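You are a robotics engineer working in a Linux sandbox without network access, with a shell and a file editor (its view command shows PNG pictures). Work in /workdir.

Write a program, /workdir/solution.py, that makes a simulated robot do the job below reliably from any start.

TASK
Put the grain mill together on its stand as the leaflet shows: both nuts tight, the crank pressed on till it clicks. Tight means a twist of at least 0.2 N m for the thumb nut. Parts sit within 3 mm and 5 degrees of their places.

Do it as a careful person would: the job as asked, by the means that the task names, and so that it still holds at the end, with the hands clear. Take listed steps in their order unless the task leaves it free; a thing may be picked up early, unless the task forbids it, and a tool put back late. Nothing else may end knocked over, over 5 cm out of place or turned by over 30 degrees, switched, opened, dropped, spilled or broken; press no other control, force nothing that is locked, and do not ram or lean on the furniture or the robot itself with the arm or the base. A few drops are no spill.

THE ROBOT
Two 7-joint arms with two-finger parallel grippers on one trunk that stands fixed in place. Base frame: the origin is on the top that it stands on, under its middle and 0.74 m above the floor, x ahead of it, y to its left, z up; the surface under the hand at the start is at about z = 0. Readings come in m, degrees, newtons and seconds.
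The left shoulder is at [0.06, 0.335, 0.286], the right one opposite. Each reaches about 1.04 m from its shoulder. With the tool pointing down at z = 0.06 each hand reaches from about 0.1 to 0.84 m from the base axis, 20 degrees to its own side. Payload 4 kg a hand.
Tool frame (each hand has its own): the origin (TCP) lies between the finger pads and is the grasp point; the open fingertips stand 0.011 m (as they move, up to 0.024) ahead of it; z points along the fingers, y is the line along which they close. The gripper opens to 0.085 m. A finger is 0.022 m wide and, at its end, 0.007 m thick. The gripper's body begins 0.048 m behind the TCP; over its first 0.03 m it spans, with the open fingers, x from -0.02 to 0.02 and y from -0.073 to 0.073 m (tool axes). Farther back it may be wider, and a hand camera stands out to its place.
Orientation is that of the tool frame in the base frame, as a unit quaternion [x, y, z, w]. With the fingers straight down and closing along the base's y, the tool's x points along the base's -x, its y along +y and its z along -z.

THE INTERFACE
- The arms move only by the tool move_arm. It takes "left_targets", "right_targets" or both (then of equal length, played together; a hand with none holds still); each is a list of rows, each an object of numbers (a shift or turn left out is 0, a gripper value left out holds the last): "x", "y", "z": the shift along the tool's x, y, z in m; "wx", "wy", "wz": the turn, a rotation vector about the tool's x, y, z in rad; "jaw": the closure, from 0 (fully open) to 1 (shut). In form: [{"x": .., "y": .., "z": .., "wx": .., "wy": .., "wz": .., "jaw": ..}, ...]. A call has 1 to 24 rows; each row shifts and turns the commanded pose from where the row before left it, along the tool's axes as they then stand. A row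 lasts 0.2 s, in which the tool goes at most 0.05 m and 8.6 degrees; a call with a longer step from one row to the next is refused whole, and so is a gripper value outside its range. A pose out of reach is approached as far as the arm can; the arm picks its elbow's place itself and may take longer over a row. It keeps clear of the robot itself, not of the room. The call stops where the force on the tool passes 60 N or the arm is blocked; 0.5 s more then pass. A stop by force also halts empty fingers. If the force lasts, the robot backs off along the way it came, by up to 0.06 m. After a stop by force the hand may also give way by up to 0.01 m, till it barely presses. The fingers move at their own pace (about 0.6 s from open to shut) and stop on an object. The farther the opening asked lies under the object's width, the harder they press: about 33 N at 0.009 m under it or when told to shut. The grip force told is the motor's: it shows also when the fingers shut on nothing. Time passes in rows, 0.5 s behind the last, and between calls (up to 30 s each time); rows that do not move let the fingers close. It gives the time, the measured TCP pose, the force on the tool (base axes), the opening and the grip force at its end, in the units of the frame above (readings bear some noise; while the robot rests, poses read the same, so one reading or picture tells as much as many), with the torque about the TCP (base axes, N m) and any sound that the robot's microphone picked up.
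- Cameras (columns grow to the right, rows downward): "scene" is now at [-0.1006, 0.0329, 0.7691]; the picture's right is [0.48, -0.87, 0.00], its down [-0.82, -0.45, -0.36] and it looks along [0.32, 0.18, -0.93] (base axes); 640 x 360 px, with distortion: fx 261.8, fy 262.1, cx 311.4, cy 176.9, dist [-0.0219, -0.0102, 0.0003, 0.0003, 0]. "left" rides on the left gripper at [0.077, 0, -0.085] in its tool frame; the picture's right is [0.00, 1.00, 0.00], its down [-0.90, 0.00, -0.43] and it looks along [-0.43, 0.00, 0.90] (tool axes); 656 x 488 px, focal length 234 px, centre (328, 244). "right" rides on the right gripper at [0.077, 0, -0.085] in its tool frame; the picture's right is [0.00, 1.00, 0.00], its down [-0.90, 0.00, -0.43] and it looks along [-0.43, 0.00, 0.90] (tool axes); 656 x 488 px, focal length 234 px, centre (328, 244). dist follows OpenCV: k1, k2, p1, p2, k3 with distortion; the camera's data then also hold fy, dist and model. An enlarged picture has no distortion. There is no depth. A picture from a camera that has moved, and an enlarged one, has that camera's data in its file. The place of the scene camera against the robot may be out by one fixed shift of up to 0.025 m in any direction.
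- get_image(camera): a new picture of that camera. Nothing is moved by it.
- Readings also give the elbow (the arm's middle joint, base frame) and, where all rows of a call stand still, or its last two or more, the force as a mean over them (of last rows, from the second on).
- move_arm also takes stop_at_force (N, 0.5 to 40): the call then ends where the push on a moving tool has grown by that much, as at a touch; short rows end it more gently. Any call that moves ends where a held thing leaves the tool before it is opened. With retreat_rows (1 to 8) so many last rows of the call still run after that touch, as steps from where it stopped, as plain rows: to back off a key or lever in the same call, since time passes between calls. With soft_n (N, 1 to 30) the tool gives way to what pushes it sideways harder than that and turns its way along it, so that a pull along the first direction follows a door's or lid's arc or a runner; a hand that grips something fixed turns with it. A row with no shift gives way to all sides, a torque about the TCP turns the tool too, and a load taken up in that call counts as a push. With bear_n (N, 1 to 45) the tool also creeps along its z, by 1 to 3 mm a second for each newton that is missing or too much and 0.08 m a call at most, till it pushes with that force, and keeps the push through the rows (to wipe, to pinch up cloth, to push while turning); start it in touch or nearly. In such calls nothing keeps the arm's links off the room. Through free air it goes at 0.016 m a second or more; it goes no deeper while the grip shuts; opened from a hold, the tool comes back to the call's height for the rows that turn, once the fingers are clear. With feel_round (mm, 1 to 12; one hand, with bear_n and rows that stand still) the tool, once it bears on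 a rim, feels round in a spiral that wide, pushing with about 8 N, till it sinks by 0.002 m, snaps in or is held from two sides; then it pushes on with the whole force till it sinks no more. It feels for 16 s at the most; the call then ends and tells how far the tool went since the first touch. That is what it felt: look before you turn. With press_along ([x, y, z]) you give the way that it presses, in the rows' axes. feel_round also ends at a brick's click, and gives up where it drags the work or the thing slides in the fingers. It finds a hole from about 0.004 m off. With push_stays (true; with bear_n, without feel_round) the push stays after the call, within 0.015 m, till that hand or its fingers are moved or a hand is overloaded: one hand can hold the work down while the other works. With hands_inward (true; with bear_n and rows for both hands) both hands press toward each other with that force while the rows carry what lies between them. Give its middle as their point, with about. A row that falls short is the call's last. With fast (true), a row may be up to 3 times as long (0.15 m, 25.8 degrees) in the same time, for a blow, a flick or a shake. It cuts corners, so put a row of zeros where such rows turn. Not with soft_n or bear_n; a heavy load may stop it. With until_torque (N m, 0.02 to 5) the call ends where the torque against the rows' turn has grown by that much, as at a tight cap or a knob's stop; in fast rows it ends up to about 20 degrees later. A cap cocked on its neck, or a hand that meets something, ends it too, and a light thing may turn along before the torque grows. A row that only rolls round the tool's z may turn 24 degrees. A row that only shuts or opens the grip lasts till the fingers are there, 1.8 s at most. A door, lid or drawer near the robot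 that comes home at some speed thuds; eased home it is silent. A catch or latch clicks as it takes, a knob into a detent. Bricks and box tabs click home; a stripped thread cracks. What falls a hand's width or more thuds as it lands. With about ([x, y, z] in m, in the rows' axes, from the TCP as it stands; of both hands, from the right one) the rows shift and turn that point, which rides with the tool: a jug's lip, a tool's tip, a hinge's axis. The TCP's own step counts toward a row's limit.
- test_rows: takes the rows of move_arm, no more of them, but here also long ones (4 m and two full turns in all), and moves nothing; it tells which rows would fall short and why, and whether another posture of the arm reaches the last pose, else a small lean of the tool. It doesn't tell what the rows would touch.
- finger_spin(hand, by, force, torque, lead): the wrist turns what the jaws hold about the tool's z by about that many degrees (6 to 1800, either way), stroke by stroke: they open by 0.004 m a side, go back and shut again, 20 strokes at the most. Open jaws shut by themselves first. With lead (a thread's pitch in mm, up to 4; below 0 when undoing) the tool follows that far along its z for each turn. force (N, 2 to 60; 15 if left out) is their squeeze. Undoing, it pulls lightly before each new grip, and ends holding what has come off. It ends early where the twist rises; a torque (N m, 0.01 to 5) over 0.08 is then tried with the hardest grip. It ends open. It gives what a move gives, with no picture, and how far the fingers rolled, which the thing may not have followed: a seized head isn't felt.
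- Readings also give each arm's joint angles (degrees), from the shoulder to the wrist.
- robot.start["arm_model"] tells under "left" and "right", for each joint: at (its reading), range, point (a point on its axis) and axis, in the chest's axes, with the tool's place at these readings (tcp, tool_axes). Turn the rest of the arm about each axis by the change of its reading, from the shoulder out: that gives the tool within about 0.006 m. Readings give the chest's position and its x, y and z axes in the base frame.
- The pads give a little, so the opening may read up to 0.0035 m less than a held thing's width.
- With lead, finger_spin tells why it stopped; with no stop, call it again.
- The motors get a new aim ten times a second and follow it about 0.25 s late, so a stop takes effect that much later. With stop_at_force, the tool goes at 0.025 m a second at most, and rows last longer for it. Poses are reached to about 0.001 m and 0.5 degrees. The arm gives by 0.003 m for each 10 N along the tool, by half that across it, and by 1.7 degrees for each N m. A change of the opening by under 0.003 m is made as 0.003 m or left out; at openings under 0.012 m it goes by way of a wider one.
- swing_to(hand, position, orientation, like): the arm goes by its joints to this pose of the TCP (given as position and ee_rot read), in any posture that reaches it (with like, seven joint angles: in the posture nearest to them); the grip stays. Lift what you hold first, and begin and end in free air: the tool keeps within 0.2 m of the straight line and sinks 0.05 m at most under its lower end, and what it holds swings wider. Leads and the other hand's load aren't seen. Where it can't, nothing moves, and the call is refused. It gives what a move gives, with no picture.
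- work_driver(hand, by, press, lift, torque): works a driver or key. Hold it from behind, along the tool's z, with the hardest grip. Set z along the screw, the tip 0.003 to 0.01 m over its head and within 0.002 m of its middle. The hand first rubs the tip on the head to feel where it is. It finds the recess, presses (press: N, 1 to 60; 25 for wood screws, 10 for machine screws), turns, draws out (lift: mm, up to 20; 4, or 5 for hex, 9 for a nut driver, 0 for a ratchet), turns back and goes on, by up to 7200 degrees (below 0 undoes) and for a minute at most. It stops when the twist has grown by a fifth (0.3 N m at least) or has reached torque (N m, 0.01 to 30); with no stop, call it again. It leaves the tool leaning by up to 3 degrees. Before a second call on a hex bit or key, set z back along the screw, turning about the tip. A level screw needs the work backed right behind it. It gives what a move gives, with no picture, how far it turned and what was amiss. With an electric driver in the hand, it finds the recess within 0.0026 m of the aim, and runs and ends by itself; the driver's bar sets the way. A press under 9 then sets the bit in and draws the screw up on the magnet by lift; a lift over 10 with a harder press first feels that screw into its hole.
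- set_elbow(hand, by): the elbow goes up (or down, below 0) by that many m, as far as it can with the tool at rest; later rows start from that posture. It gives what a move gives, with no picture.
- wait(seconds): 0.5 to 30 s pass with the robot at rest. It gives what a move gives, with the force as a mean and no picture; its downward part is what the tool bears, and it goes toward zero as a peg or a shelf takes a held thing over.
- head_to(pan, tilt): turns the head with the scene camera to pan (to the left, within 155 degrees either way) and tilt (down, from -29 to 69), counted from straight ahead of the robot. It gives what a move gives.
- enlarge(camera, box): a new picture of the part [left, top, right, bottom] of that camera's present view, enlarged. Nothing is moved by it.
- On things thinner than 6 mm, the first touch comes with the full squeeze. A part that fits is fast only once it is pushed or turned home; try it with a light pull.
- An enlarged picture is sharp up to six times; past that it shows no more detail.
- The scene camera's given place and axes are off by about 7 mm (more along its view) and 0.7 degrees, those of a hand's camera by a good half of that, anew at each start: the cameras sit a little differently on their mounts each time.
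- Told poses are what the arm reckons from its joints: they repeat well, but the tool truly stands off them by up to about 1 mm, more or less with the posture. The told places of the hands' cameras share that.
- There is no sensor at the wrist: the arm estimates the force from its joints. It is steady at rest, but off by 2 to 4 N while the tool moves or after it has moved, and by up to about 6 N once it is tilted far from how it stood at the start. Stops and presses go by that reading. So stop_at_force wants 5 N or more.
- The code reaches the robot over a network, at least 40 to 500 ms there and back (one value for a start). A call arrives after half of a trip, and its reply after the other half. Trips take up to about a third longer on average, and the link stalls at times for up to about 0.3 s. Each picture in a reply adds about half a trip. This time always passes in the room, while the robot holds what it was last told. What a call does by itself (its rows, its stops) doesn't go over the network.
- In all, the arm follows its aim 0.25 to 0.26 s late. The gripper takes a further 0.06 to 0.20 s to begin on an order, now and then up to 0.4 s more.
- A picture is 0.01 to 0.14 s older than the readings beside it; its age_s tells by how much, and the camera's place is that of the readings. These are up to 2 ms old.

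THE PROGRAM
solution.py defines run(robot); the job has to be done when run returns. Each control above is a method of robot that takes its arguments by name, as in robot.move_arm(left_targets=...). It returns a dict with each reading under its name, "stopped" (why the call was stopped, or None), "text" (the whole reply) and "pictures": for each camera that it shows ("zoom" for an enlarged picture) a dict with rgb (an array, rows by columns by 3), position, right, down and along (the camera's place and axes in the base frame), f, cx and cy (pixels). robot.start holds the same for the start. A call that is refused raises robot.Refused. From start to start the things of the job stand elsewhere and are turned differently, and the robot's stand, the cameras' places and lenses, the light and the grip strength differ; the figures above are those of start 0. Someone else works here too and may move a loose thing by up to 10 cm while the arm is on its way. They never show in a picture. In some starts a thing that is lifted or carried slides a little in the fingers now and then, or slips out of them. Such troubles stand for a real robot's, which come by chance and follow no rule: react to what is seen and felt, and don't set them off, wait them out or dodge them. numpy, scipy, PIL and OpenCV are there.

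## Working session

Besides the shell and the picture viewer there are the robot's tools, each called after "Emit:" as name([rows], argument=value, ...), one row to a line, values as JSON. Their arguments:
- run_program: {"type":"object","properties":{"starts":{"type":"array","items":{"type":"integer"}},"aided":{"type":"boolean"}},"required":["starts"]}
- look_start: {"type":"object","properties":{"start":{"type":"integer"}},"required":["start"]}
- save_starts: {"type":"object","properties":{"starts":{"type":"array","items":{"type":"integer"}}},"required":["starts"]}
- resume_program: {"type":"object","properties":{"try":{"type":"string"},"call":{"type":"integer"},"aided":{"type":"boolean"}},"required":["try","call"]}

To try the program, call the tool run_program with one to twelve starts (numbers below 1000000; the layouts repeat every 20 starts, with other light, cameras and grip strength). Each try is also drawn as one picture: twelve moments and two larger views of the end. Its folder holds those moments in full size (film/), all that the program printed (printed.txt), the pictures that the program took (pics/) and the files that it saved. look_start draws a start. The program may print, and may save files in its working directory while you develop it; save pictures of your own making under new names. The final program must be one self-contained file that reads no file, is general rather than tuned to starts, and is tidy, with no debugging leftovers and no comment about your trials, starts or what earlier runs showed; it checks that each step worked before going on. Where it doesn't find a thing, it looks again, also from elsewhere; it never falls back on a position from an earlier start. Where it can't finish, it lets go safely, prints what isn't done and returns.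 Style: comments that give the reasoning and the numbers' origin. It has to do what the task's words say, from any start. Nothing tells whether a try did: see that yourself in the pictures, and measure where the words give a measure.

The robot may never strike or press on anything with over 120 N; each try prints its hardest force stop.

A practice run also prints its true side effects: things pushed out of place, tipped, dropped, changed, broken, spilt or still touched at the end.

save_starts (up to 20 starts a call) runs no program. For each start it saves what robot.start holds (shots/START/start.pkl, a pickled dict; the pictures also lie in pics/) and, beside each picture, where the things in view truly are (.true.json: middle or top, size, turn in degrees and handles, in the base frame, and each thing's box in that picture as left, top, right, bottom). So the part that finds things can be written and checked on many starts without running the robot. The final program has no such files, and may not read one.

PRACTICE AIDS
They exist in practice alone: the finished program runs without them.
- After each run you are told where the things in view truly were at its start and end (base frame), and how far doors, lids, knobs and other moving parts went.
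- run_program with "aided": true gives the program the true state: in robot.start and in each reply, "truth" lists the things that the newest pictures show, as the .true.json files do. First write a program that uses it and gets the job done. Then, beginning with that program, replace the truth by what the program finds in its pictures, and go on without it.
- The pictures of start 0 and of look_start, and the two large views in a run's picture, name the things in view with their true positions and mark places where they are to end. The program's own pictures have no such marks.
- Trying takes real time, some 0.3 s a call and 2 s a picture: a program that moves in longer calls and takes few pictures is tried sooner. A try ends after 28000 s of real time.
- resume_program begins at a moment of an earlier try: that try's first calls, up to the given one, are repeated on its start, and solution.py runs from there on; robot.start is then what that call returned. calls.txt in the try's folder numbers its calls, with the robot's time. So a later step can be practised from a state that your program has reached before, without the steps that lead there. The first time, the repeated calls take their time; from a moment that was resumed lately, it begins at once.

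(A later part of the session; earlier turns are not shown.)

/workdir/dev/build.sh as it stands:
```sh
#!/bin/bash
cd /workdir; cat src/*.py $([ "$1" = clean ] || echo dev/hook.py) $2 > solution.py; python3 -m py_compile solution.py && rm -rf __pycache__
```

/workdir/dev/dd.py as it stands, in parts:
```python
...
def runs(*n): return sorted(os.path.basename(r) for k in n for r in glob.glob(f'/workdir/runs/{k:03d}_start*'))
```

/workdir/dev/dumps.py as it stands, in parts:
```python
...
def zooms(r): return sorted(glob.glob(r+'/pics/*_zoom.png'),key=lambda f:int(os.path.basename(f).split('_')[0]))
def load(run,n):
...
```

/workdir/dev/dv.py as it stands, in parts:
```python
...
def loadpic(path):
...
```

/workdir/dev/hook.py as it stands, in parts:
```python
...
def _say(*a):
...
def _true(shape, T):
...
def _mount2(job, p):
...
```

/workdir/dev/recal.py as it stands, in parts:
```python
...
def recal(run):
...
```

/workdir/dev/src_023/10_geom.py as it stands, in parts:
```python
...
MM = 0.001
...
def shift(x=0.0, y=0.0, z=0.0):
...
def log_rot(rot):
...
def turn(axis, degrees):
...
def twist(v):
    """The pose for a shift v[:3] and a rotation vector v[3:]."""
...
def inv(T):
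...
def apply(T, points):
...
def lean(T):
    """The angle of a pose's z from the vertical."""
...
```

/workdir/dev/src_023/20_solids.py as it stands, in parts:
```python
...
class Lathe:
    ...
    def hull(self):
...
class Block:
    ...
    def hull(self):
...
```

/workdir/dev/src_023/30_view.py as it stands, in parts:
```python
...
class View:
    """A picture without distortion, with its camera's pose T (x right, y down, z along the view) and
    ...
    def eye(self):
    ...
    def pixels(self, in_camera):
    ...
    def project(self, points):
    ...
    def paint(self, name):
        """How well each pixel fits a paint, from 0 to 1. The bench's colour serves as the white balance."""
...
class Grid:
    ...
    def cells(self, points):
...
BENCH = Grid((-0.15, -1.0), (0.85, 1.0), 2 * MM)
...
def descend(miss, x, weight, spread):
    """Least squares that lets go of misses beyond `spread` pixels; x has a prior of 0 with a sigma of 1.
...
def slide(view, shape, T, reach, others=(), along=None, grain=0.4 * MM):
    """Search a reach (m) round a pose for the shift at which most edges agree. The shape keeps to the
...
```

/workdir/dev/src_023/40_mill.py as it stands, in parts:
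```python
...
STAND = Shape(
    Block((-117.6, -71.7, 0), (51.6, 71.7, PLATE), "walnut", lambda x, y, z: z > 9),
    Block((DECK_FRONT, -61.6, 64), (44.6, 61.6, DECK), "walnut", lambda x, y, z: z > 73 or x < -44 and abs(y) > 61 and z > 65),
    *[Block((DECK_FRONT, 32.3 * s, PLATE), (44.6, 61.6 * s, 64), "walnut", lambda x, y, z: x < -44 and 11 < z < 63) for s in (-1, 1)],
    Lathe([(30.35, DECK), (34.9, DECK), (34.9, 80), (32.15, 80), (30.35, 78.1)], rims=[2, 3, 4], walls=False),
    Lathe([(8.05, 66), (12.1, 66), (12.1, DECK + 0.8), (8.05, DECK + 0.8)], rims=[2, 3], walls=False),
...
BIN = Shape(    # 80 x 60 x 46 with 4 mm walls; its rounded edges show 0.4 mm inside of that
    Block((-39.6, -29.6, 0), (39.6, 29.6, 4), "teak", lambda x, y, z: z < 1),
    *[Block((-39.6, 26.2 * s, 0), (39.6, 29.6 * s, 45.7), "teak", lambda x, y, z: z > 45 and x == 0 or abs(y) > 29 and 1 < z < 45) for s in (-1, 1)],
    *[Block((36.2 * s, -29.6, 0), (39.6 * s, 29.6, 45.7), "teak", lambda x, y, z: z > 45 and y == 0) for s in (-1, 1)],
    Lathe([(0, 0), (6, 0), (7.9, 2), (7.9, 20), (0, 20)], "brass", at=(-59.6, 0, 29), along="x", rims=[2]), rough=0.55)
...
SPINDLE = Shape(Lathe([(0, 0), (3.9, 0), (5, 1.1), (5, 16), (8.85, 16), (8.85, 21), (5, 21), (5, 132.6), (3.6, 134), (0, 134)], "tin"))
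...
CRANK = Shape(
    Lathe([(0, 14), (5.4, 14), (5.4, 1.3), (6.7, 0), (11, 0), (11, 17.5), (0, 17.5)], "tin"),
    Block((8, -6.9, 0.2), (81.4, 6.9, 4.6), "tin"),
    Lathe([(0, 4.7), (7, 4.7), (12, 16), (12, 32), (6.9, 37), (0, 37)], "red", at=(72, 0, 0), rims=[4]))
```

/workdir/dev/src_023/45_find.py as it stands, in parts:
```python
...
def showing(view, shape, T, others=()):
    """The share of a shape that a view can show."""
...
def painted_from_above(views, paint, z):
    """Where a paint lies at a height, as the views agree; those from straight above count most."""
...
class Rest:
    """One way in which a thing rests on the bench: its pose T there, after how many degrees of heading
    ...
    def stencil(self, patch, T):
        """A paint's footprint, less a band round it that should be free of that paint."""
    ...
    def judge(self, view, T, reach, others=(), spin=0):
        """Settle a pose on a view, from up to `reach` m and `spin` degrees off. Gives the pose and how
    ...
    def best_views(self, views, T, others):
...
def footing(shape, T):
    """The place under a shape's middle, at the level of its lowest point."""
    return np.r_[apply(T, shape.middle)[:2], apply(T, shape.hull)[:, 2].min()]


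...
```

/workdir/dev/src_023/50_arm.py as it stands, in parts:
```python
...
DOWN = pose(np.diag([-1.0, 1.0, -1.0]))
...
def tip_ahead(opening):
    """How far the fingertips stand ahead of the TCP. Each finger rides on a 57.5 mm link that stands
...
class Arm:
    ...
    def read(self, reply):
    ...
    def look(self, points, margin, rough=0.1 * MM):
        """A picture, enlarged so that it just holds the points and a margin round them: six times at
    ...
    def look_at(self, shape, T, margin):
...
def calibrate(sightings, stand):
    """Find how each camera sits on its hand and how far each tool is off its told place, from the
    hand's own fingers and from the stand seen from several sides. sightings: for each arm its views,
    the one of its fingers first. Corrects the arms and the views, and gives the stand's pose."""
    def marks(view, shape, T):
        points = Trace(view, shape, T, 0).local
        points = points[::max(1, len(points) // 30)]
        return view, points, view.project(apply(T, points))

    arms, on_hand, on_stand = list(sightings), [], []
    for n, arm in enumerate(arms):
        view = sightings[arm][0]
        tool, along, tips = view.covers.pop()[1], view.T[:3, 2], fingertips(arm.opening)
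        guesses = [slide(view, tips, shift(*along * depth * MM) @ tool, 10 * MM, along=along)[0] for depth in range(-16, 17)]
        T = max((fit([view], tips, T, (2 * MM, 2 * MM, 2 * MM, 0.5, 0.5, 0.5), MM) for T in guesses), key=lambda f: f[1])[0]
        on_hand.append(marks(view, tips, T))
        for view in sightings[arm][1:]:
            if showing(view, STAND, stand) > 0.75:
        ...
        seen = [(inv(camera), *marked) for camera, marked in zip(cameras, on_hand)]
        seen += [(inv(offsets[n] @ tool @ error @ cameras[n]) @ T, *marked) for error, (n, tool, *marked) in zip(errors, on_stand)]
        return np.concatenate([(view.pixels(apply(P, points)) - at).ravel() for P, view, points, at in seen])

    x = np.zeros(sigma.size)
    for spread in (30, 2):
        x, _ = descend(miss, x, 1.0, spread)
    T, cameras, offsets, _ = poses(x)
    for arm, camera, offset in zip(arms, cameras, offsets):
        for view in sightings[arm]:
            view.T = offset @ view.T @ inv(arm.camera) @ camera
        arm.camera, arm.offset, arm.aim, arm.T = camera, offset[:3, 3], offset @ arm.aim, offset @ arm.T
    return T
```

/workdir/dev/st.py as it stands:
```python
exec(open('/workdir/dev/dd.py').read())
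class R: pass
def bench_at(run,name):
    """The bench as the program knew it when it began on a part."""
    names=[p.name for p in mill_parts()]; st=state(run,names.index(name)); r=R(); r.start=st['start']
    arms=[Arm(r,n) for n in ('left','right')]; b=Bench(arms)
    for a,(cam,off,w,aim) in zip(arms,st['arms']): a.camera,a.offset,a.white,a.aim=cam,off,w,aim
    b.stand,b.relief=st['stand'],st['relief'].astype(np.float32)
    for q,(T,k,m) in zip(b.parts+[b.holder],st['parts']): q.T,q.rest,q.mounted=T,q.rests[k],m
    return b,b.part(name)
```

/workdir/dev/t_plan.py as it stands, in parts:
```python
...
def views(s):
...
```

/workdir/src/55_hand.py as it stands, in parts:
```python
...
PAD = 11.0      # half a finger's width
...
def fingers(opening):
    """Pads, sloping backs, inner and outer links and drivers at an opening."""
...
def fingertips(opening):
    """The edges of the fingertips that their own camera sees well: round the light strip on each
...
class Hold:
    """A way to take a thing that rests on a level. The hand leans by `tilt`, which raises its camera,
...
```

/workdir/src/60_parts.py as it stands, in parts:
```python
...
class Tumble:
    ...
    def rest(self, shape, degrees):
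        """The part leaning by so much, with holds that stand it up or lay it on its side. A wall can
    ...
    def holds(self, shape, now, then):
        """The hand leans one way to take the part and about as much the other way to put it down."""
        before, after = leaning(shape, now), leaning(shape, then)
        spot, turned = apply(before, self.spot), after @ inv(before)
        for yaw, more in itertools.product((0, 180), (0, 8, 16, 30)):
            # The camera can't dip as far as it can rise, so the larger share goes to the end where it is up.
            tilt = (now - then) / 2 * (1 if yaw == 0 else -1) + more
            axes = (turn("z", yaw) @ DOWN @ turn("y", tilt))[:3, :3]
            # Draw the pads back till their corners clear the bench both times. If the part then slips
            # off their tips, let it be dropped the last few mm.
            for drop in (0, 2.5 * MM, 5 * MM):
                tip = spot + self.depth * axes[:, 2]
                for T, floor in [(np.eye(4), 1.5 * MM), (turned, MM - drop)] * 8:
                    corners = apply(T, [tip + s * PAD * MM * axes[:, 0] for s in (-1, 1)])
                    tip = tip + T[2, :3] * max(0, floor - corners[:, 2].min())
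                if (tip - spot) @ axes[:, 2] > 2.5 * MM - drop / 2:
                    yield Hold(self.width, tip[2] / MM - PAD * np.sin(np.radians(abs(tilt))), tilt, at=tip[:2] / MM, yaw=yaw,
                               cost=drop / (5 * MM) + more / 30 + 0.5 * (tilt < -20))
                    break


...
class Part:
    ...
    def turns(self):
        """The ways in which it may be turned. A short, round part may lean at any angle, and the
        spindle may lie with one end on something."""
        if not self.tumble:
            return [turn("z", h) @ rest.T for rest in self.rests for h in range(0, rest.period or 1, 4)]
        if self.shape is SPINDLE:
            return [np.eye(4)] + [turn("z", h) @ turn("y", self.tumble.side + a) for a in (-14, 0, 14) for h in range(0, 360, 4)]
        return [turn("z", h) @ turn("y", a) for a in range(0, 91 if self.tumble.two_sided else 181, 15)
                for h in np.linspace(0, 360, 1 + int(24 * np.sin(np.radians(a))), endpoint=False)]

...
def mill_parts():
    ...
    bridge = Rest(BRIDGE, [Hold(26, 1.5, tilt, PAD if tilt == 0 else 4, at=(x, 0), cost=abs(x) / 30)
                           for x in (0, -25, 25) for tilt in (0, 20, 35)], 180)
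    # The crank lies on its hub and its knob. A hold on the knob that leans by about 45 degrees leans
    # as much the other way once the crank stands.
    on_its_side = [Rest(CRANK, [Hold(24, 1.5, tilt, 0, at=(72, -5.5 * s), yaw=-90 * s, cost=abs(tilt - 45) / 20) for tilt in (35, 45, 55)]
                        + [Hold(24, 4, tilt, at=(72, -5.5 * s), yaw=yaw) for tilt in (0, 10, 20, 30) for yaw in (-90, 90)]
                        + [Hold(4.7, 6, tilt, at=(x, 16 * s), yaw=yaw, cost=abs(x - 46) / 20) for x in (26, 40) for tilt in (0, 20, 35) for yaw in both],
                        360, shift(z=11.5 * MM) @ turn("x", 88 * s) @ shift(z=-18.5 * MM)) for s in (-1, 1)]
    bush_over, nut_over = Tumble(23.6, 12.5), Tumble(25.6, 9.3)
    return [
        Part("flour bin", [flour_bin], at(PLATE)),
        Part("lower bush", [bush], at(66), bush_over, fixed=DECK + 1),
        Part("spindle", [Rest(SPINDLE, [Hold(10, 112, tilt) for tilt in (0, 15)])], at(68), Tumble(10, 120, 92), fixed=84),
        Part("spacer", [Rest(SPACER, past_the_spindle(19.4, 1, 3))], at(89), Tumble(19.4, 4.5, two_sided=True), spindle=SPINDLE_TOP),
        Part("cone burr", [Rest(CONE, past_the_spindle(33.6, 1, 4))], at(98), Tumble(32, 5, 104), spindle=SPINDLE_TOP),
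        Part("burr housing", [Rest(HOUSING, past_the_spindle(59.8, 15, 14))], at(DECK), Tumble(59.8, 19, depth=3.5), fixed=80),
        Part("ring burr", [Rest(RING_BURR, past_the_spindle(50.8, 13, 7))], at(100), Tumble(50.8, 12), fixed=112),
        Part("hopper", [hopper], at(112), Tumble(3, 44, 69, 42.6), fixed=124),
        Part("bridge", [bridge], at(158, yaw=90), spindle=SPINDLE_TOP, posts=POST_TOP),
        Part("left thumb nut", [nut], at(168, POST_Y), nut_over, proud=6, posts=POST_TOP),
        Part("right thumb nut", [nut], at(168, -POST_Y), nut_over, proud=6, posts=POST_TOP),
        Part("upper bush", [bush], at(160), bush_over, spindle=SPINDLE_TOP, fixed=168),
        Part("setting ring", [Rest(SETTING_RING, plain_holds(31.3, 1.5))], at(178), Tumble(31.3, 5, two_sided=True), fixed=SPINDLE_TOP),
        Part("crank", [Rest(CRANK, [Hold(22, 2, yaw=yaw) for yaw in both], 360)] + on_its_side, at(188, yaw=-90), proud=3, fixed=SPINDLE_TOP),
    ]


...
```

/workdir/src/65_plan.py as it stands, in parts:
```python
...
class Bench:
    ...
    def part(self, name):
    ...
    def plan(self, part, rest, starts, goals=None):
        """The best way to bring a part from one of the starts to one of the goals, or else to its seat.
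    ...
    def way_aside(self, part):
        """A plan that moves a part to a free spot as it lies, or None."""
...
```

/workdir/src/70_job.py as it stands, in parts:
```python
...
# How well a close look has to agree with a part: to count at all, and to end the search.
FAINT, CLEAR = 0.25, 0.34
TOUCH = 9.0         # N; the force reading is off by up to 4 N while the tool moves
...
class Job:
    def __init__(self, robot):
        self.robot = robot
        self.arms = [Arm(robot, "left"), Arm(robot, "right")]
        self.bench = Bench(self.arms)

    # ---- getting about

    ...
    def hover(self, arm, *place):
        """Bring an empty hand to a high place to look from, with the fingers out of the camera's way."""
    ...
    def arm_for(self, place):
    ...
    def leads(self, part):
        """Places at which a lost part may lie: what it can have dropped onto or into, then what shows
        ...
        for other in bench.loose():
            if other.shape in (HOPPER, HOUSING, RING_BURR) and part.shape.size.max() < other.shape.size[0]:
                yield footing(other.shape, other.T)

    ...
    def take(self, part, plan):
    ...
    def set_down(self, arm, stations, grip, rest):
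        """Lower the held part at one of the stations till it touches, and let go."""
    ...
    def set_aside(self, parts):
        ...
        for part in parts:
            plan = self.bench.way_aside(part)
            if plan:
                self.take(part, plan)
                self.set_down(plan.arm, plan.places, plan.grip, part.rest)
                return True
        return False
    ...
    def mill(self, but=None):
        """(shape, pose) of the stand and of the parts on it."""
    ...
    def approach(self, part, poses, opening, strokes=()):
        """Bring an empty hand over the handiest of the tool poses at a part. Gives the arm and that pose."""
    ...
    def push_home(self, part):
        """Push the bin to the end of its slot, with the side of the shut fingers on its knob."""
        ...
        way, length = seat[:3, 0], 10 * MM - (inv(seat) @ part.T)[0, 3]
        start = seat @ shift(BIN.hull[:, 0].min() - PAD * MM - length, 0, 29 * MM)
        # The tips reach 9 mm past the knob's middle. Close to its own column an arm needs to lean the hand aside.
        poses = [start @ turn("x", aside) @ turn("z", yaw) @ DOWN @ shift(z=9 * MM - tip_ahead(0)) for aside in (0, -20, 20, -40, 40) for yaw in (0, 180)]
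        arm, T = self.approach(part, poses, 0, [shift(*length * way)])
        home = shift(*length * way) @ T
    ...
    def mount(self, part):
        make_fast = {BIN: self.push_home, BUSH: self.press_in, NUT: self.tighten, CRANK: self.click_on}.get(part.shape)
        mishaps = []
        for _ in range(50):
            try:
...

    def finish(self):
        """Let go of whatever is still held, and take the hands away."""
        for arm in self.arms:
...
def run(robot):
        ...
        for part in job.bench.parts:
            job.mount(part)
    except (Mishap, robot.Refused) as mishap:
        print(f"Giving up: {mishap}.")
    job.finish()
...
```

View /tmp/a.png

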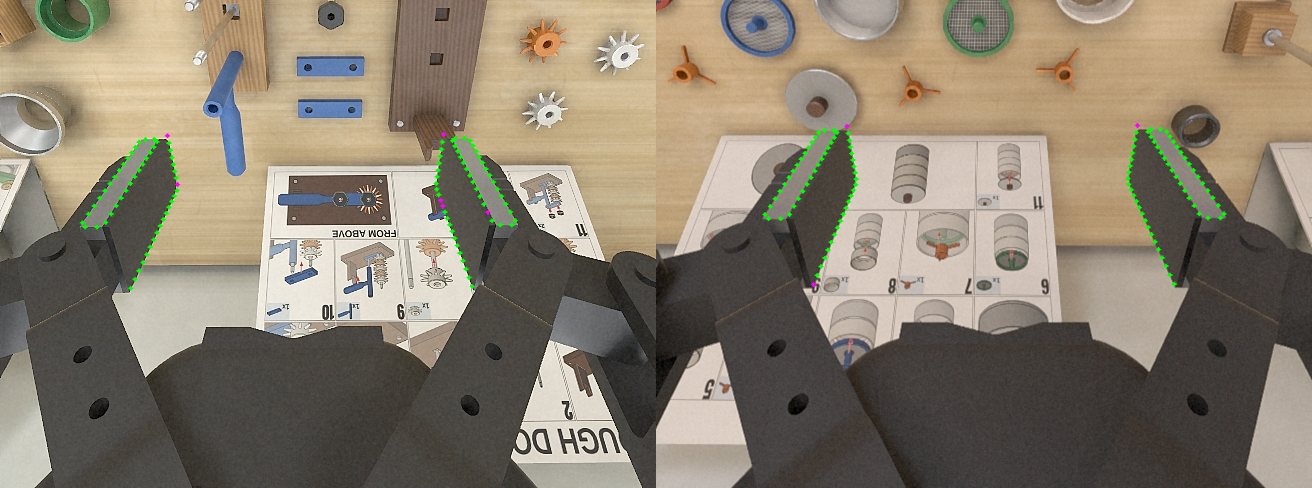

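```bash
cd /workdir; cat > /tmp/t2.py <<'EOF'
exec(open('/workdir/dev/recal.py').read().split("if __name__")[0])
_fit=fit
def fit(views,shape,T,*a,**k):
    r=_fit(views,shape,T,*a,**k)
    if shape is STAND: print('  eye',(views[0].eye/MM).round(),'stand',(r[0][:3,3]/MM).round(1),np.degrees(log_rot(r[0][:3,:3])).round(1),'%.2f'%r[1])
    return r
for run in ('024_start55',):
    arms,stand,view,L=recal(run); print([((a.offset/MM).round(1),(a.camera[:3,3]/MM).round(1)) for a in arms.values()])
EOF
export OMP_NUM_THREADS=1; python3 /tmp/t2.py; grep -n "^def fit" -A32 src/30_view.py; grep -n "^def slide" -A26 src/30_view.py;  grep -n "^def descend" -A22 src/*.py | cut -d- -f3-
```

```text
  eye [405. 110. 442.] stand [386.4  40.6  -9.5] [-0.5 -0.2 -0.2] 0.82
  eye [284.  45. 372.] stand [381.   42.7  -1.2] [-0.5  0.4 -0.2] 0.37
  eye [398. -20. 372.] stand [385.3  59.7  -9.4] [ 0.3 -0.5 -0.1] 0.67
  eye [397. 112. 372.] stand [368.1  49.   -3.6] [ 0.1  0.8 -0.2] 0.50
  eye [ 402. -110.  445.] stand [379.5  45.9   0.3] [ 0.2 -0.2  0.1] 0.74
  eye [282.  46. 375.] stand [379.3  46.4  -1.1] [ 0.3 -0.   0.1] 0.76
  eye [398. -22. 375.] stand [383.5  52.6  -1.2] [0.  0.2 0.1] 0.80
  eye [398. 113. 375.] stand [376.   52.3  -1.2] [-0.2 -0.1  0.1] 0.81
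[(array([ 0.1,  0.1, -1.8]), array([ 80.2,   5.3, -93.2])), (array([-0.1, -0.1,  0. ]), array([ 76.1,   5.7, -86. ]))]
154:def fit(views, shape, T, freedom, reach, others=(), frame=None):
155-    """Move a shape so that its edges lie on those of the views.
156-
157-    freedom: how far it may be off along and about the axes of `frame` (three shifts in m, three turns
158-    in degrees; 0 holds it). reach: how far the edges may lie off at first, in m.
159-    Gives the pose and the share of its edges that were found."""
160-    frame = T @ shift(*shape.middle) if frame is None else frame
161-    sigma = np.r_[freedom[:3], np.radians(freedom[3:])]
162-    free = np.flatnonzero(sigma)
163-    x, rest = np.zeros(len(free)), inv(frame) @ T
164-
165-    def posed(x):
166-        v = np.zeros(6)
167-        v[free] = x * sigma[free]
168-        return frame @ twist(v) @ rest
169-
170-    widest = max(2.0, reach * max(v.scale(apply(T, shape.middle)) for v in views))
171-    for pixels in np.geomspace(widest, 2.0, 2 + int(np.log2(widest / 2) * 1.5)):
172-        traces = [Trace(v, shape, posed(x), pixels, others) for v in views]
173-        found = [t.match() for t in traces]
174-        offset, weight = np.concatenate([f[0] for f in found]), np.concatenate([f[1] for f in found])
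175-        if len(offset) < 8:
176-            return posed(x), 0.0
177-
178-        def miss(x):
179-            P = posed(x)
180-            return np.concatenate([np.sum((t.view.project(apply(P, t.local)) - t.at) * t.normal, 1) for t in traces]) - offset
181-
182-        x, r = descend(miss, x, weight, max(pixels / 3, 0.7))
183-    return posed(x), float(np.mean(weight * np.exp(-(r / 1.3) ** 2)))
184-
185-
186-def descend(miss, x, weight, spread):
210:def slide(view, shape, T, reach, others=(), along=None, grain=0.4 * MM):
211-    """Search a reach (m) round a pose for the shift at which most edges agree. The shape keeps to the
212-    plane whose normal is `along` (level, if left out). It works on pixels of the size `grain`, or on
213-    coarser ones where the reach would be over 50 of them. Gives the pose and its agreement."""
214-    middle = apply(T, shape.middle)
215-    shrink = min(1.0, 1 / (max(grain, reach / 50) * view.scale(middle)))
216-    r = max(1, int(reach * view.scale(middle) * shrink))
217-    trace = Trace(view, shape, T, 0, others, spacing=4 / shrink)
218-    if len(trace.at) < 8:
219-        return T, 0.0
220-    low = np.maximum(trace.at.min(0) - (r + 2) / shrink, 0).astype(int)
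221-    high = (trace.at.max(0) + (r + 3) / shrink).astype(int)
222-    small = cv2.resize(view.tone[low[1]:high[1], low[0]:high[0]] * TONE_STEP, None, fx=shrink, fy=shrink, interpolation=cv2.INTER_AREA)
223-    maps = np.pad(edge_maps(small), ((0, 0), (r + 1, r + 1), (r + 1, r + 1)), constant_values=0.05)
224-    ways = np.round(np.arctan2(trace.normal[:, 1], trace.normal[:, 0]) * 8 / np.pi).astype(int) % 8
225-    total = np.zeros((2 * r + 1, 2 * r + 1), np.float32)
226-    for (u, v), k in zip(np.round((trace.at - low + 0.5) * shrink + 0.5).astype(int), ways):
227-        total += maps[k, v:v + 2 * r + 1, u:u + 2 * r + 1]
228-    total = cv2.GaussianBlur(total, (0, 0), 0.7) / len(ways)
229-    v, u = np.unravel_index(total.argmax(), total.shape)
230-    seen = apply(T, trace.local.mean(0))
231-    way = view.rays(view.project(seen) + np.array([u - r, v - r]) / shrink)
232-    normal = UP if along is None else along
233-    return shift(*(view.eye + way * ((seen - view.eye) @ normal) / (way @ normal) - seen)) @ T, float(total[v, u])
234-
235-
src/30_view.py:186:def descend(miss, x, weight, spread):
    """Least squares that lets go of misses beyond `spread` pixels; x has a prior of 0 with a sigma of 1.
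    Neighbouring samples err together, so each counts as if it were good to 1.2 pixels only."""
    r = miss(x)
    J = np.column_stack([(miss(x + 1e-3 * e) - r) / 1e-3 for e in np.eye(len(x))] + [np.zeros((len(r), 0))])
    for _ in range(6):
        w = weight / (1 + (r / spread) ** 2) ** 2 / 1.2 ** 2
        step = np.linalg.solve(J.T @ (J * w[:, None]) + np.eye(len(x)), -J.T @ (w * r) - x)
        x, r = x + step, r + J @ step
    return x, r


def edge_maps(tone):
    """How clear an edge each pixel has, across each of eight directions."""
    gx, gy = cv2.Sobel(tone, cv2.CV_32F, 1, 0) / 8, cv2.Sobel(tone, cv2.CV_32F, 0, 1) / 8
    xx, xy, yy = (gx * gx).mean(2), (gx * gy).mean(2), (gy * gy).mean(2)
    maps = []
    for a in np.arange(8) * np.pi / 8:
        c, s = np.float32(np.cos(a)), np.float32(np.sin(a))
        across = np.maximum(c * c * xx + 2 * c * s * xy + s * s * yy, 0)
        maps.append(clarity(np.sqrt(across)) * (across / (xx + yy + 1e-9)) ** 3)
    return maps
```

```bash
cd /workdir; cat > /tmp/e3.py <<'EOF'
import sys; sys.path.insert(0,'/workdir/dev'); from ed import ed
ed('50_arm.py', ('    arms, on_hand, on_stand = list(sightings), [], []', '    for arm, camera, offset in zip(arms, cameras, offsets):'),
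'''    def on_fingers(arm):
        view = sightings[arm][0]
        tool, along, tips = view.covers.pop()[1], view.T[:3, 2], fingertips(arm.opening)
        guesses = [slide(view, tips, shift(*along * depth * MM) @ tool, 10 * MM, along=along)[0] for depth in range(-16, 17)]
        return marks(view, tips, max((fit([view], tips, T, (2 * MM, 2 * MM, 2 * MM, 0.5, 0.5, 0.5), MM) for T in guesses), key=lambda f: f[1])[0])

    def on_stand(view, guess, reach):
        T, agreement = fit([view], STAND, slide(view, STAND, view.T @ guess, reach)[0], (4 * MM, 4 * MM, 5 * MM, 0.7, 0.7, 1.5), 3 * MM)
        return marks(view, STAND, T) if agreement > 0.35 else None

    arms = list(sightings)
    views = [(n, view) for n, arm in enumerate(arms) for view in sightings[arm][1:] if showing(view, STAND, stand) > 0.75]
    # How far each may be off: the stand on the bench; by the robot's description each camera on its
    # mount, and each tool from its told pose, throughout and in the single view.
    sigma = np.array([[10 * MM, 10 * MM, 0, 0, 0, 0.03]] + [[4 * MM] * 3 + [0.006] * 3] * 2 + [[0.8 * MM] * 3 + [0] * 3] * 2
                     + [[0.4 * MM] * 3 + [0.001] * 3] * len(views))

    def poses(x):
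        """The stand, the cameras, the tools' offsets, and each view's subject in its camera's frame."""
        P = [twist(v) for v in x.reshape(-1, 6) * sigma]
        T, cameras, offsets = stand @ P[0], [arm.camera @ mount for arm, mount in zip(arms, P[1:3])], P[3:5]
        eyes = [offsets[n] @ view.T @ inv(arms[n].camera) @ error @ cameras[n] for (n, view), error in zip(views, P[5:])]
        return T, cameras, offsets, [inv(camera) for camera in cameras] + [inv(eye) @ T for eye in eyes]

    def miss(x):
        seen = [(P, *found) for P, found in zip(poses(x)[3], marked) if found]
        return np.concatenate([(view.pixels(apply(P, points)) - at).ravel() for P, view, points, at in seen])

    # The stand has many edges close together, and a camera that is some mm off picks out wrong ones.
    # So the fingers come first, and each round tells the next where to look.
    x, marked = np.zeros(sigma.size), [on_fingers(arm) for arm in arms]
    for reach in (None, 15 * MM, 5 * MM):
        if reach:
            marked[2:] = [on_stand(view, guess, reach) for (_, view), guess in zip(views, poses(x)[3][2:])]
        for spread in (30, 2):
            x, _ = descend(miss, x, 1.0, spread)
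    T, cameras, offsets, _ = poses(x)
''')
EOF
python3 /tmp/e3.py; cat > /tmp/t2.py <<'EOF'
exec(open('/workdir/dev/recal.py').read().split("if __name__")[0])
_fit=fit; S=[]
def fit(views,shape,T,*a,**k):
    r=_fit(views,shape,T,*a,**k)
    if shape is STAND: S.append(r[1])
    return r
for run in runs(*map(int,sys.argv[1:])):
    S.clear(); arms,stand,view,L=recal(run); h=len(S)//2
    print(run[-2:],(stand[:2,3]/MM).round(1),'off',*[(a.offset/MM).round(1) for a in arms.values()],'n',h,'min %.2f %.2f'%(min(S[:h]),min(S[h:])),flush=True)
EOF
export OMP_NUM_THREADS=1; (python3 /tmp/t2.py 23 24 > /tmp/o1.txt 2>&1 &  python3 /tmp/t2.py 20 22 > /tmp/o2.txt 2>&1; wait); cat /tmp/o1.txt /tmp/o2.txt | sed 's/  */ /g'
```

```text
40 [380. 49.9] off [0.1 0.1 0.7] [-0.1 -0.1 -0.1] n 8 min 0.75 0.75
41 [379.7 49.3] off [ 0.3 -0. 0.2] [-0.3 0. 0.5] n 8 min 0.64 0.64
42 [379.8 150.3] off [-0.3 -0.1 0.9] [0.3 0.1 0.3] n 7 min 0.72 0.72
43 [380. 50.4] off [-0.5 0.1 0.6] [ 0.5 -0.1 0.1] n 8 min 0.76 0.76
44 [380.2 49.9] off [0. 0.1 0. ] [-0. -0.1 0.3] n 8 min 0.74 0.74
45 [380.3 50.6] off [0.5 0.4 0.3] [-0.5 -0.4 -1.2] n 8 min 0.77 0.76
46 [380.4 50.2] off [-0.2 0.1 -0.1] [ 0.2 -0.1 0.2] n 8 min 0.67 0.67
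47 [379.6 150.4] off [-0.2 -0.1 0.6] [0.2 0.1 0.3] n 7 min 0.72 0.72
48 [380.4 -0.5] off [ 0.4 -0. 0.6] [-0.4 0. 0.6] n 8 min 0.79 0.79
49 [380.1 50.2] off [ 0.1 -0.2 0.4] [-0.1 0.2 0.2] n 8 min 0.74 0.74
50 [380.4 -50. ] off [-0.1 -0.1 0.1] [0.1 0.1 0.1] n 8 min 0.74 0.74
51 [380. 100.4] off [0. 0.1 0.4] [-0. -0.1 0.1] n 7 min 0.73 0.73
52 [329.7 -50.2] off [-0.3 -0.4 0.3] [0.3 0.4 0.7] n 7 min 0.76 0.76
53 [380. 50.4] off [ 0. 0.2 -0. ] [-0. -0.2 -0.4] n 8 min 0.76 0.76
54 [379.9 149.9] off [ 0.1 -0.3 0.4] [-0.1 0.3 -0.3] n 7 min 0.81 0.81
55 [379.8 50.1] off [-0.1 0.2 0.1] [ 0.1 -0.2 0. ] n 8 min 0.74 0.73
t0 [380.3 50.3] off [ 0. -0.4 -0.2] [-0. 0.4 0.3] n 8 min 0.71 0.71
t1 [380.1 50.2] off [-0. -0.2 0.5] [0. 0.2 0.2] n 8 min 0.72 0.72
16 [380.1 -49.6] off [0. 0. 0.5] [-0. -0. -0.2] n 8 min 0.75 0.75
17 [380. 50.5] off [-0.3 -0. 0.1] [ 0.3 0. -0.1] n 8 min 0.78 0.78
18 [380.1 150.5] off [-0. -0.4 0.2] [ 0. 0.4 -0.2] n 7 min 0.76 0.76
19 [ 379.7 -349.6] off [ 0.1 -0. -0.1] [-0.1 0. 0.5] n 7 min 0.68 0.68
t3 [379.7 50.5] off [ 0.8 0.2 -0.2] [-0.8 -0.2 0.6] n 8 min 0.70 0.71
39 [ 379.8 -349.8] off [ 0.6 -0.2 -0.3] [-0.6 0.2 0.2] n 7 min 0.70 0.70
t4 [380.1 49.9] off [-0.1 -0.5 0.7] [0.1 0.5 0.4] n 8 min 0.69 0.69
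t7 [380. 150.3] off [-0.3 -0.6 0.8] [0.3 0.6 0.6] n 7 min 0.78 0.78
22 [379.9 150.1] off [-0.2 -0.1 0.2] [ 0.2 0.1 -0.1] n 7 min 0.79 0.79
24 [380. 50.] off [0.1 0.1 0.5] [-0.1 -0.1 0.1] n 8 min 0.74 0.74
25 [380.1 50.2] off [0. 0.4 0.3] [-0. -0.4 0.2] n 8 min 0.65 0.65
26 [379.7 49.2] off [-0.6 -0.3 0.2] [0.6 0.3 1. ] n 8 min 0.76 0.77
27 [380.2 150. ] off [-0.1 0.2 0.3] [ 0.1 -0.2 -0.1] n 7 min 0.80 0.80
28 [380.3 0.6] off [0.2 0.3 0. ] [-0.2 -0.3 0.1] n 8 min 0.78 0.78
29 [379.9 50.4] off [-0.1 -0.4 0.7] [0.1 0.4 0.6] n 8 min 0.73 0.73
30 [379.8 -49.9] off [0.1 0. 0.5] [-0.1 -0. 0.2] n 8 min 0.76 0.77
31 [379.7 99.6] off [-0.4 -0.1 0.4] [0.4 0.1 0.2] n 7 min 0.75 0.75
32 [330.3 -50.4] off [ 0.4 -0.3 0.1] [-0.4 0.3 0.4] n 7 min 0.75 0.75
```

```bash
cd /workdir; cat > /tmp/e4.py <<'EOF'
import sys; sys.path.insert(0,'/workdir/dev'); from ed import ed
ed('50_arm.py',
'''    def on_stand(view, guess, reach):
        T, agreement = fit([view], STAND, slide(view, STAND, view.T @ guess, reach)[0], (4 * MM, 4 * MM, 5 * MM, 0.7, 0.7, 1.5), 3 * MM)
        return marks(view, STAND, T) if agreement > 0.35 else None
''','''    def on_stand(view, guess):
        T, agreement = fit([view], STAND, slide(view, STAND, view.T @ guess, 15 * MM)[0], (4 * MM, 4 * MM, 5 * MM, 0.7, 0.7, 1.5), 3 * MM)
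        return marks(view, STAND, T) if agreement > 0.5 else None
''',
('    # The stand has many edges close together', '    for arm, camera, offset in zip(arms, cameras, offsets):'),
'''    def solved(x):
        return descend(miss, descend(miss, x, 1.0, 30)[0], 1.0, 2)[0]

    # The stand has many edges close together, and a camera that is some mm off picks out wrong ones.
    # So the fingers come first, and tell where to look for them.
    marked = [on_fingers(arm) for arm in arms]
    x = solved(np.zeros(sigma.size))
    marked += [on_stand(view, guess) for (_, view), guess in zip(views, poses(x)[3][2:])]
    T, cameras, offsets, _ = poses(solved(x))
''')
EOF
python3 /tmp/e4.py; grep -n "stop: " runs/024_start54/dev.txt | grep -v TOUCH | grep -iv "twist\|torque\|felt\|strokes" | cut -c1-230 | head -8; cat > /tmp/t3.py <<'EOF'
exec(open('/workdir/dev/st.py').read())
run='024_start50'; b,p=bench_at(run,'hopper'); L=pickle.load(open(f'/workdir/runs/{run}/views.pkl','rb')); Z=zooms(f'/workdir/runs/{run}')
def view(i):
    e=L[i]; v=View(loadpic(Z[i]),e['camT'],e['white']); v.covers=[(fingers(e['opening']),e['tool'])]; return v
print([(i,e['stack'][-1]) for i,e in enumerate(L) if 112<i<135])
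V=[view(i) for i in range(116,130)]; near=np.array([.38,-.02,.2]); p.T=None
for z in (10,20,36,45):
    m=painted_from_above(V,'tin',z*MM); i,j=BENCH.cells(np.array([.255,.128,0])); w=m[i-30:i+31,j-30:j+31]
    print(z,[round(float(cv2.filter2D(m,-1,r.stencil(r.patches['tin'],r.poses[0]))[i-5:i+6,j-5:j+6].max()),2) for r in p.rests])
v=p.rests[0].best_views(V,shift(.255,.128,0),[])
ims=[]
for x in v[:2]:
    c=x.project(np.array([.255,.128,.02])).astype(int); s=np.s_[max(0,c[1]-110):c[1]+110,max(0,c[0]-110):c[0]+110]
    ims+= [cv2.resize(x.rgb[s].astype(np.uint8),(260,260)),cv2.resize(np.dstack([np.uint8(255*x.paint('tin')[s])]*3),(260,260))]
Image.fromarray(np.hstack(ims)).save('/tmp/a.png')
EOF
export OMP_NUM_THREADS=1; python3 /tmp/t3.py; grep -n "^PAINTS" -B3 -A22 src/30_view.py | cut -d- -f2- | cut -c1-170; grep -n "def paint" -A14 src/30_view.py | cut -c1-170
```

```text
73:[215  605]    stop: row 5 (right hand): the force on the tool passed its limit  | F [-1.2  0.6  3.6] z 108.5 {'stops so far': '1, the hardest at 60 N'}
230:[655 1644]    stop: None | F [-0.5  0.   0.4] z 238.2 {'heard': 'thud', 'stops so far': '1, the hardest at 60 N'}
[(113, 'examine'), (114, 'examine'), (115, 'examine'), (116, 'search'), (117, 'search'), (118, 'search'), (119, 'search'), (120, 'search'), (121, 'search'), (122, 'search'), (123, 'search'), (124, 'search'), (125, 'search'), (126, 'search'), (127, 'search'), (128, 'search'), (129, 'search'), (130, 'examine'), (131, 'examine'), (132, 'examine'), (133, 'examine'), (134, 'examine')]
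10 [0.21, 0.17]
20 [0.22, 0.17]
36 [0.18, 0.16]
45 [0.18, 0.15]
BENCH = Grid((-0.15, -1.0), (0.85, 1.0), 2 * MM)
BENCH_RGB = np.array([140.0, 118.0, 85.0])
# For each paint the range of: log brightness against the bench, (R - B) / sum and (2G - R - B) / sum.
96:PAINTS = {
    "bench": ((-1.0, 0.7), (0.11, 0.215), (0.012, 0.07)),
    "white": ((-0.25, 2.0), (-0.05, 0.09), (-0.03, 0.04)),
    "tin": ((-0.85, 1.0), (-0.06, 0.10), (-0.03, 0.04)),
    "iron": ((-4.0, -0.45), (-0.08, 0.16), (-0.02, 0.045)),
    "red": ((-1.4, 0.4), (0.18, 0.60), (-0.60, -0.12)),
    "green": ((-1.8, 0.3), (-0.20, 0.18), (0.12, 0.90)),
    "brass": ((-1.1, 0.8), (0.23, 0.60), (0.045, 0.22)),
    "teak": ((-1.5, 0.3), (0.18, 0.36), (-0.045, 0.025)),
    "walnut": ((-2.2, -0.35), (0.02, 0.26), (-0.12, -0.012)),
}


class Trace:
    """The edges of a shape that show in a view, and the picture's edges across each of them."""

    def __init__(self, view, shape, T, reach, others=(), spacing=7.0):
        self.view = view
        step = spacing / view.scale(apply(T, shape.middle))
        local, ways = shape.edges(apply(inv(T), view.eye), step)
        points = apply(T, local)
        at = view.project(points)
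        own = in_sight(points, view.eye, [(shape, T)])
55:    def paint(self, name):
56-        """How well each pixel fits a paint, from 0 to 1. The bench's colour serves as the white balance."""
57-        if name not in self.paints:
58-            r, g, b = cv2.split(cv2.GaussianBlur(self.rgb.astype(np.float32), (0, 0), 1.0) * np.float32(BENCH_RGB / self.bench))
59-            total = r + g + b + 10
60-            hues = np.log(total / np.float32(BENCH_RGB.sum() + 10)), (r - b) / total, (2 * g - r - b) / total
61-            self.paints[name] = np.uint8(255 * np.prod([np.clip(np.minimum(h - low, high - h) / blur + 0.5, 0, 1)
62-                                                        for h, (low, high), blur in zip(hues, PAINTS[name], (0.25, 0.04, 0.02))], axis=0))
63-        return self.paints[name] / np.float32(255)
64-
65-    def steepness(self):
66-        """A weight for each pixel: 1 where it looks straight down, a half at 25 degrees off that."""
67-        coarse = np.stack(np.meshgrid(*[(np.arange(16) + 0.5) * n / 16 for n in self.size]), axis=-1)
68-        return cv2.resize(np.float32(np.maximum(-self.rays(coarse)[..., 2], 0) ** 7), self.rgb.shape[1::-1])
69-
```

View /tmp/a.png

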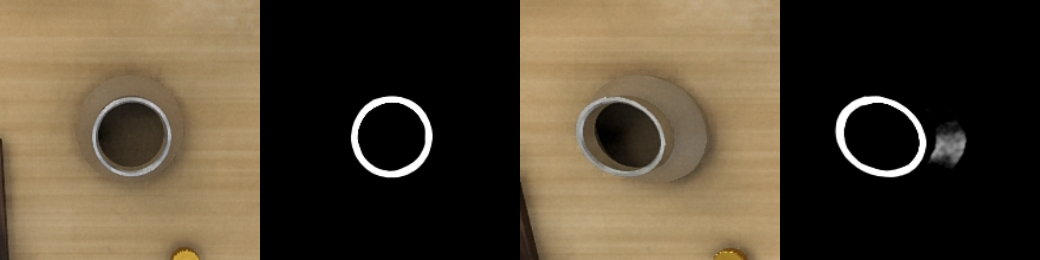

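```bash
cd /workdir; sed -n 60,78p runs/024_start54/dev.txt | cut -c1-190 | sed 's/array//g; s/  */ /g'; sed -n '/^21[0-7]\b/p' runs/024_start54/calls.txt | cut -c1-260; head -3 runs/024_start54/calls.txt | cut -c1-200
```

```text
[191 574] carried, z 92 tool [380.3 149.5 125. ]
[194 576] fit in_hand [ 0. 0. -0.1] [ 0.1 -0.1 0. ] 0.67 v021 err [-0.9 -1.1 -0.2] lean 0.4/0
[194 576] gauge True base 0.68 err [-1. -1.4 -0.7] lean 0.3/0
[195 576] fit sight_stand [ 0.1 -0.2 0. ] [ 0. 0. -0.1] 0.77 v022 
[199 581] stop: row 9 (right hand): TOUCH by as muc | F [-0.2 1.6 1.7] z 105.0 {}
[199 581] lowered to [-0.2 0.1 5.8]
[200 584] pressed (12,) {} [-0.2 0.1 5.6] F [-2.3 -1.9 11.3]
[201 586] pressed (25,) {} [-0. 0.6 2.1] F [-4.9 -6.9 23.2]
[206 590] fit inspect [0. 0.5 3.4] [-1.9 1.4 0. ] 0.80 v023 err [-0.8 -0.5 1. ] lean 2.4/3
[210 595] approach right [379.9 149.9 108.5]
[212 599] stop: row 9 (right hand): TOUCH by as muc | F [-0.6 0.5 1.9] z 111.0 {}
[213 601] pressed (15,) {} [380.1 149.7 110.8] F [-3.4 -4. 15.2]
[214 603] pressed (30,) {} [380.3 149.9 110.1] F [-6.2 -9. 30.5]
[215 605] stop: row 5 (right hand): the force on the tool passed its limit | F [-1.2 0.6 3.6] z 108.5 {'stops so far': '1, the hardest at 60 N'}
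[215 605] pressed (38,) {} [381.3 149.6 108.5] F [-1.2 0.6 3.6]
[216 606] tamped lower bush 0.0
[216 606] == spindle MB 350
[216 606] route left tilt 15 pick 0.6 place 0.8 
[223 624] judge [-0.1 1.1 -0. ] [0. 0. 0.] 0.66 v024 
210 594.6 s move_arm
211 596.4 s move_arm
212 599.0 s move_arm
213 601.2 s move_arm
214 603.4 s move_arm
215 605.0 s move_arm
216 606.0 s move_arm
217 608.1 s move_arm
1 14.8 s swing_to
2 29.1 s swing_to
3 29.9 s move_arm
```

```bash
cd /workdir; cat > /tmp/e5.py <<'EOF'
import sys; sys.path.insert(0,'/workdir/dev'); from ed import ed
ed('60_parts.py',
'''cost=drop / (5 * MM) + more / 30 + 0.5 * (tilt < -20))''', '''cost=drop / (5 * MM) + more / 30 + 0.5 * (tilt < -20), firm=then == 0)''',
'''        """The ways in which it may be turned. A short, round part may lean at any angle, and the
        spindle may lie with one end on something."""''', '''        """The ways in which it may be turned. A short, round part may lean at any angle. The spindle
        may stand askew in a hole, or lie with one end on something."""''',
'''            return [np.eye(4)] + [turn("z", h) @ turn("y", self.tumble.side + a) for a in (-14, 0, 14) for h in range(0, 360, 4)]
''', '''            steps = {0: 360, 10: 30, 20: 20, 78: 4, self.tumble.side: 4, 106: 4}
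            return [turn("z", h) @ turn("y", a) for a, step in steps.items() for h in range(0, 360, step)]
''',
'''    bush_over, nut_over =''', '''    crank = Rest(CRANK, [Hold(22, 2, yaw=yaw) for yaw in both]
                 + [Hold(24, 16, tilt, 6, (72, 0), yaw, 2, False) for tilt in (0, 20, 40) for yaw in range(0, 360, 45)], 360)
    bush_over, nut_over =''',
'''[Rest(CRANK, [Hold(22, 2, yaw=yaw) for yaw in both], 360)] + on_its_side''', '''[crank] + on_its_side''')
ed('45_find.py',
'''    """The place under a shape's middle, at the level of its lowest point."""
    return np.r_[apply(T, shape.middle)[:2], apply(T, shape.hull)[:, 2].min()]
''', '''    """The place under a shape's middle, or the foot of a spindle that stands, at the level of its lowest point."""
    spot = T[:3, 3] if shape is SPINDLE and lean(T) < 45 else apply(T, shape.middle)
    return np.r_[spot[:2], apply(T, shape.hull)[:, 2].min()]
''')
ed('70_job.py',
'FAINT, CLEAR = 0.25, 0.34', 'FAINT, CLEAR = 0.2, 0.34',
'part.shape.size.max() < other.shape.size[0]:', 'part.shape.size.max() < 0.6 * other.shape.size[0]:',
'''        self.bench = Bench(self.arms)
''', '''        self.bench = Bench(self.arms)
        self.cleared = []       # the parts that were set aside for the one in work
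''',
'''            plan = self.bench.way_aside(part)
            if plan:
                self.take(part, plan)
                self.set_down(plan.arm, plan.places, plan.grip, part.rest)
''', '''            plan = part not in self.cleared and self.bench.way_aside(part)
            if plan:
                self.take(part, plan)
                self.set_down(plan.arm, plan.places, plan.grip, part.rest)
                self.cleared.append(part)
''',
'''        mishaps = []
''', '''        mishaps, self.cleared = [], []
''',
('        start = seat @ shift(BIN.hull', '        arm, T = self.approach(part, poses, 0, ['),
'''        knob = seat @ shift(BIN.hull[:, 0].min() - length, 0, 29 * MM)
        # Upright tips reach 9 mm past the knob's middle; tips that lean back from the built mill meet it
        # with their edge. Close to its own column an arm needs to lean the hand aside.
        poses = [knob @ turn("x", aside) @ shift(z=-past * MM) @ turn("y", -back) @ shift(x=-PAD * MM) @ turn("z", yaw) @ DOWN @ shift(z=-tip_ahead(0))
                 for back, past in ([(30, 1)] if self.bench.part("lower bush").mounted else [(0, 9)])
                 for aside in (0, -20, 20, -40, 40) for yaw in (0, 180)]
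''',
'''    def finish(self):
''', '''    def recheck(self, flour_bin):
        """The bin is the one part that nothing holds in its place, so a knock may have moved it since."""
        seat = self.bench.seat(flour_bin)
        arm = self.arm_for(seat[:3, 3])
        if self.hover(arm, *apply(seat, (-0.1, 0, 0.29))):
            flour_bin.T, _ = flour_bin.rest.judge(arm.look_at(BIN, seat, 15 * MM), seat, 15 * MM, self.mill(flour_bin), spin=2)
            if (inv(seat) @ flour_bin.T)[0, 3] < -1.5 * MM:
                flour_bin.done = False
                self.mount(flour_bin)

    def finish(self):
''',
'''            job.mount(part)
''', '''            job.mount(part)
        job.recheck(job.bench.part("flour bin"))
''')
EOF
python3 /tmp/e5.py; cat > dev/x_bin.py <<'EOF'

import base64
def _mount3(job, p):
    _mount2(job, p)
_rc = Job.recheck
def _rc2(job, p):
    _rc(job, p)
    _say('recheck', (inv(job.bench.seat(p)) @ p.T)[:3, 3] / MM, _true(BIN, p.T))
    if p.done:
        job.push_home(p); _rc(job, p); _say('recheck', (inv(job.bench.seat(p)) @ p.T)[:3, 3] / MM, _true(BIN, p.T))
Job.recheck = _rc2
EOF
cat dev/resume.sh; ls runs/024_start51/state*.bin | sed 's/.*state//' | sort -n | tail -2; cat > /tmp/t4.py <<'EOF'
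exec(open('/workdir/dev/st.py').read())
class Stop(Exception): pass
for run in ['024_start51','024_start52','020_start19','022_start22','022_start30','022_start28']:
    b,p=bench_at(run,'crank'); p.T,p.mounted=b.stand@p.seat,True; p=b.part('flour bin'); p.T=b.seat(p)@shift(x=-3*MM)
    job=Job.__new__(Job); job.bench,job.arms=b,b.arms
    def go_over(arm,st): print(run,arm.name,len(st),'%.1f'%st[0].cost,(apply(inv(b.stand),st[0].T[:3,3])/MM).round(),st[0].T[:3,2].round(2),st[0].T[:3,0].round(2)); raise Stop
    job.go_over=go_over
    try: job.push_home(p)
    except Stop: pass
    except Mishap as e: print(run,e)
EOF
export OMP_NUM_THREADS=1; python3 /tmp/t4.py
```

```text
#!/bin/bash
# resume.sh RUN CALL [extra]
cd /workdir; dev/build.sh dev $3
echo "_RESUME = pickle.loads(zlib.decompress(base64.b64decode('$(base64 -w0 runs/$1/state$2.bin)')))" >> solution.py
1107.bin
1139.bin
024_start51 left 4 0.8 [-94.  -9.  50.] [ 0.5   0.56 -0.66] [-0.87  0.32 -0.38]
024_start52 left 6 1.2 [-94.  -5.  53.] [ 0.5   0.3  -0.81] [-0.87  0.17 -0.47]
020_start19 left 4 3.1 [-94.   9.  50.] [ 0.5  -0.56 -0.66] [-0.87 -0.32 -0.38]
022_start22 left 4 0.9 [-94.  -9.  50.] [ 0.5   0.56 -0.66] [-0.87  0.32 -0.38]
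022_start30 left 8 0.7 [-94.  -5.  53.] [ 0.5   0.3  -0.81] [-0.87  0.17 -0.47]
022_start28 left 6 0.8 [-94.  -5.  53.] [ 0.5   0.3  -0.81] [-0.87  0.17 -0.47]
```

```bash
cd /workdir; dev/resume.sh 024_start51 1139 dev/x_bin.py
```

```text
(no output)
```

Emit:
resume_program(try="024_start51", call=1139, aided=true)

```text
start 51: the program ran to its end; ended at 3463 s after 119 calls; force stops 0; side effects: none; picture: runs/025_start51/film.png
truly, at the start (base frame, m): flour bin middle [0.194, 0.211, 0.023], turned -51.0 degrees; bush middle [0.49, 0.12, 0.009], turned 119.0 degrees; spindle middle [0.346, -0.084, 0.081], turned -53.0 degrees; spacer middle [0.103, 0.124, 0.005], turned 173.0 degrees; cone burr middle [0.208, 0.021, 0.013], turned 98.0 degrees; burr housing middle [0.224, 0.35, 0.019], turned 88.0 degrees; ring burr middle [0.523, -0.2, 0.012], turned -162.0 degrees; hopper middle [0.347, 0.383, 0.023], turned -120.0 degrees; bridge middle [0.452, 0.253, 0.005], turned -171.0 degrees; bush middle [0.268, -0.023, 0.009], turned 59.0 degrees; setting ring middle [0.198, -0.049, 0.005], turned 96.0 degrees; thumb nut middle [0.194, 0.075, 0.007], turned -16.0 degrees; thumb nut middle [0.126, -0.103, 0.007], turned 74.0 degrees; crank middle [0.348, -0.254, 0.012], turned -3.0 degrees; spindle holder middle [0.346, -0.084, 0.015], turned -53.0 degrees; sieve frame middle [0.33, -0.335, 0.02], turned -90.0 degrees
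truly, at the end (base frame, m): flour bin middle [0.367, 0.102, 0.033], turned -90.0 degrees; bush middle [0.38, 0.1, 0.075], turned 102.0 degrees; spindle middle [0.381, 0.099, 0.135], turned -49.0 degrees; spacer middle [0.381, 0.1, 0.094], turned 33.0 degrees; cone burr middle [0.381, 0.099, 0.111], turned -63.0 degrees; burr housing middle [0.38, 0.101, 0.093], turned 29.0 degrees; ring burr middle [0.38, 0.1, 0.112], turned -104.0 degrees; hopper middle [0.38, 0.099, 0.135], turned -86.0 degrees; bridge middle [0.381, 0.1, 0.163], turned 90.0 degrees; bush middle [0.381, 0.099, 0.169], turned 82.0 degrees; setting ring middle [0.382, 0.099, 0.183], turned 125.0 degrees; thumb nut middle [0.38, 0.152, 0.175], turned -23.0 degrees; thumb nut middle [0.38, 0.048, 0.175], turned -1.0 degrees; crank middle [0.382, 0.062, 0.207], turned -90.0 degrees; long bolt middle [0.265, 0.545, 0.083], turned -90.0 degrees; long bolt middle [0.31, 0.545, 0.083], turned -90.0 degrees
Not done: flour bin, lower bush, spindle, spacer, cone burr, burr housing, ring burr, hopper, bridge, left thumb nut, right thumb nut, upper bush, setting ring.
```

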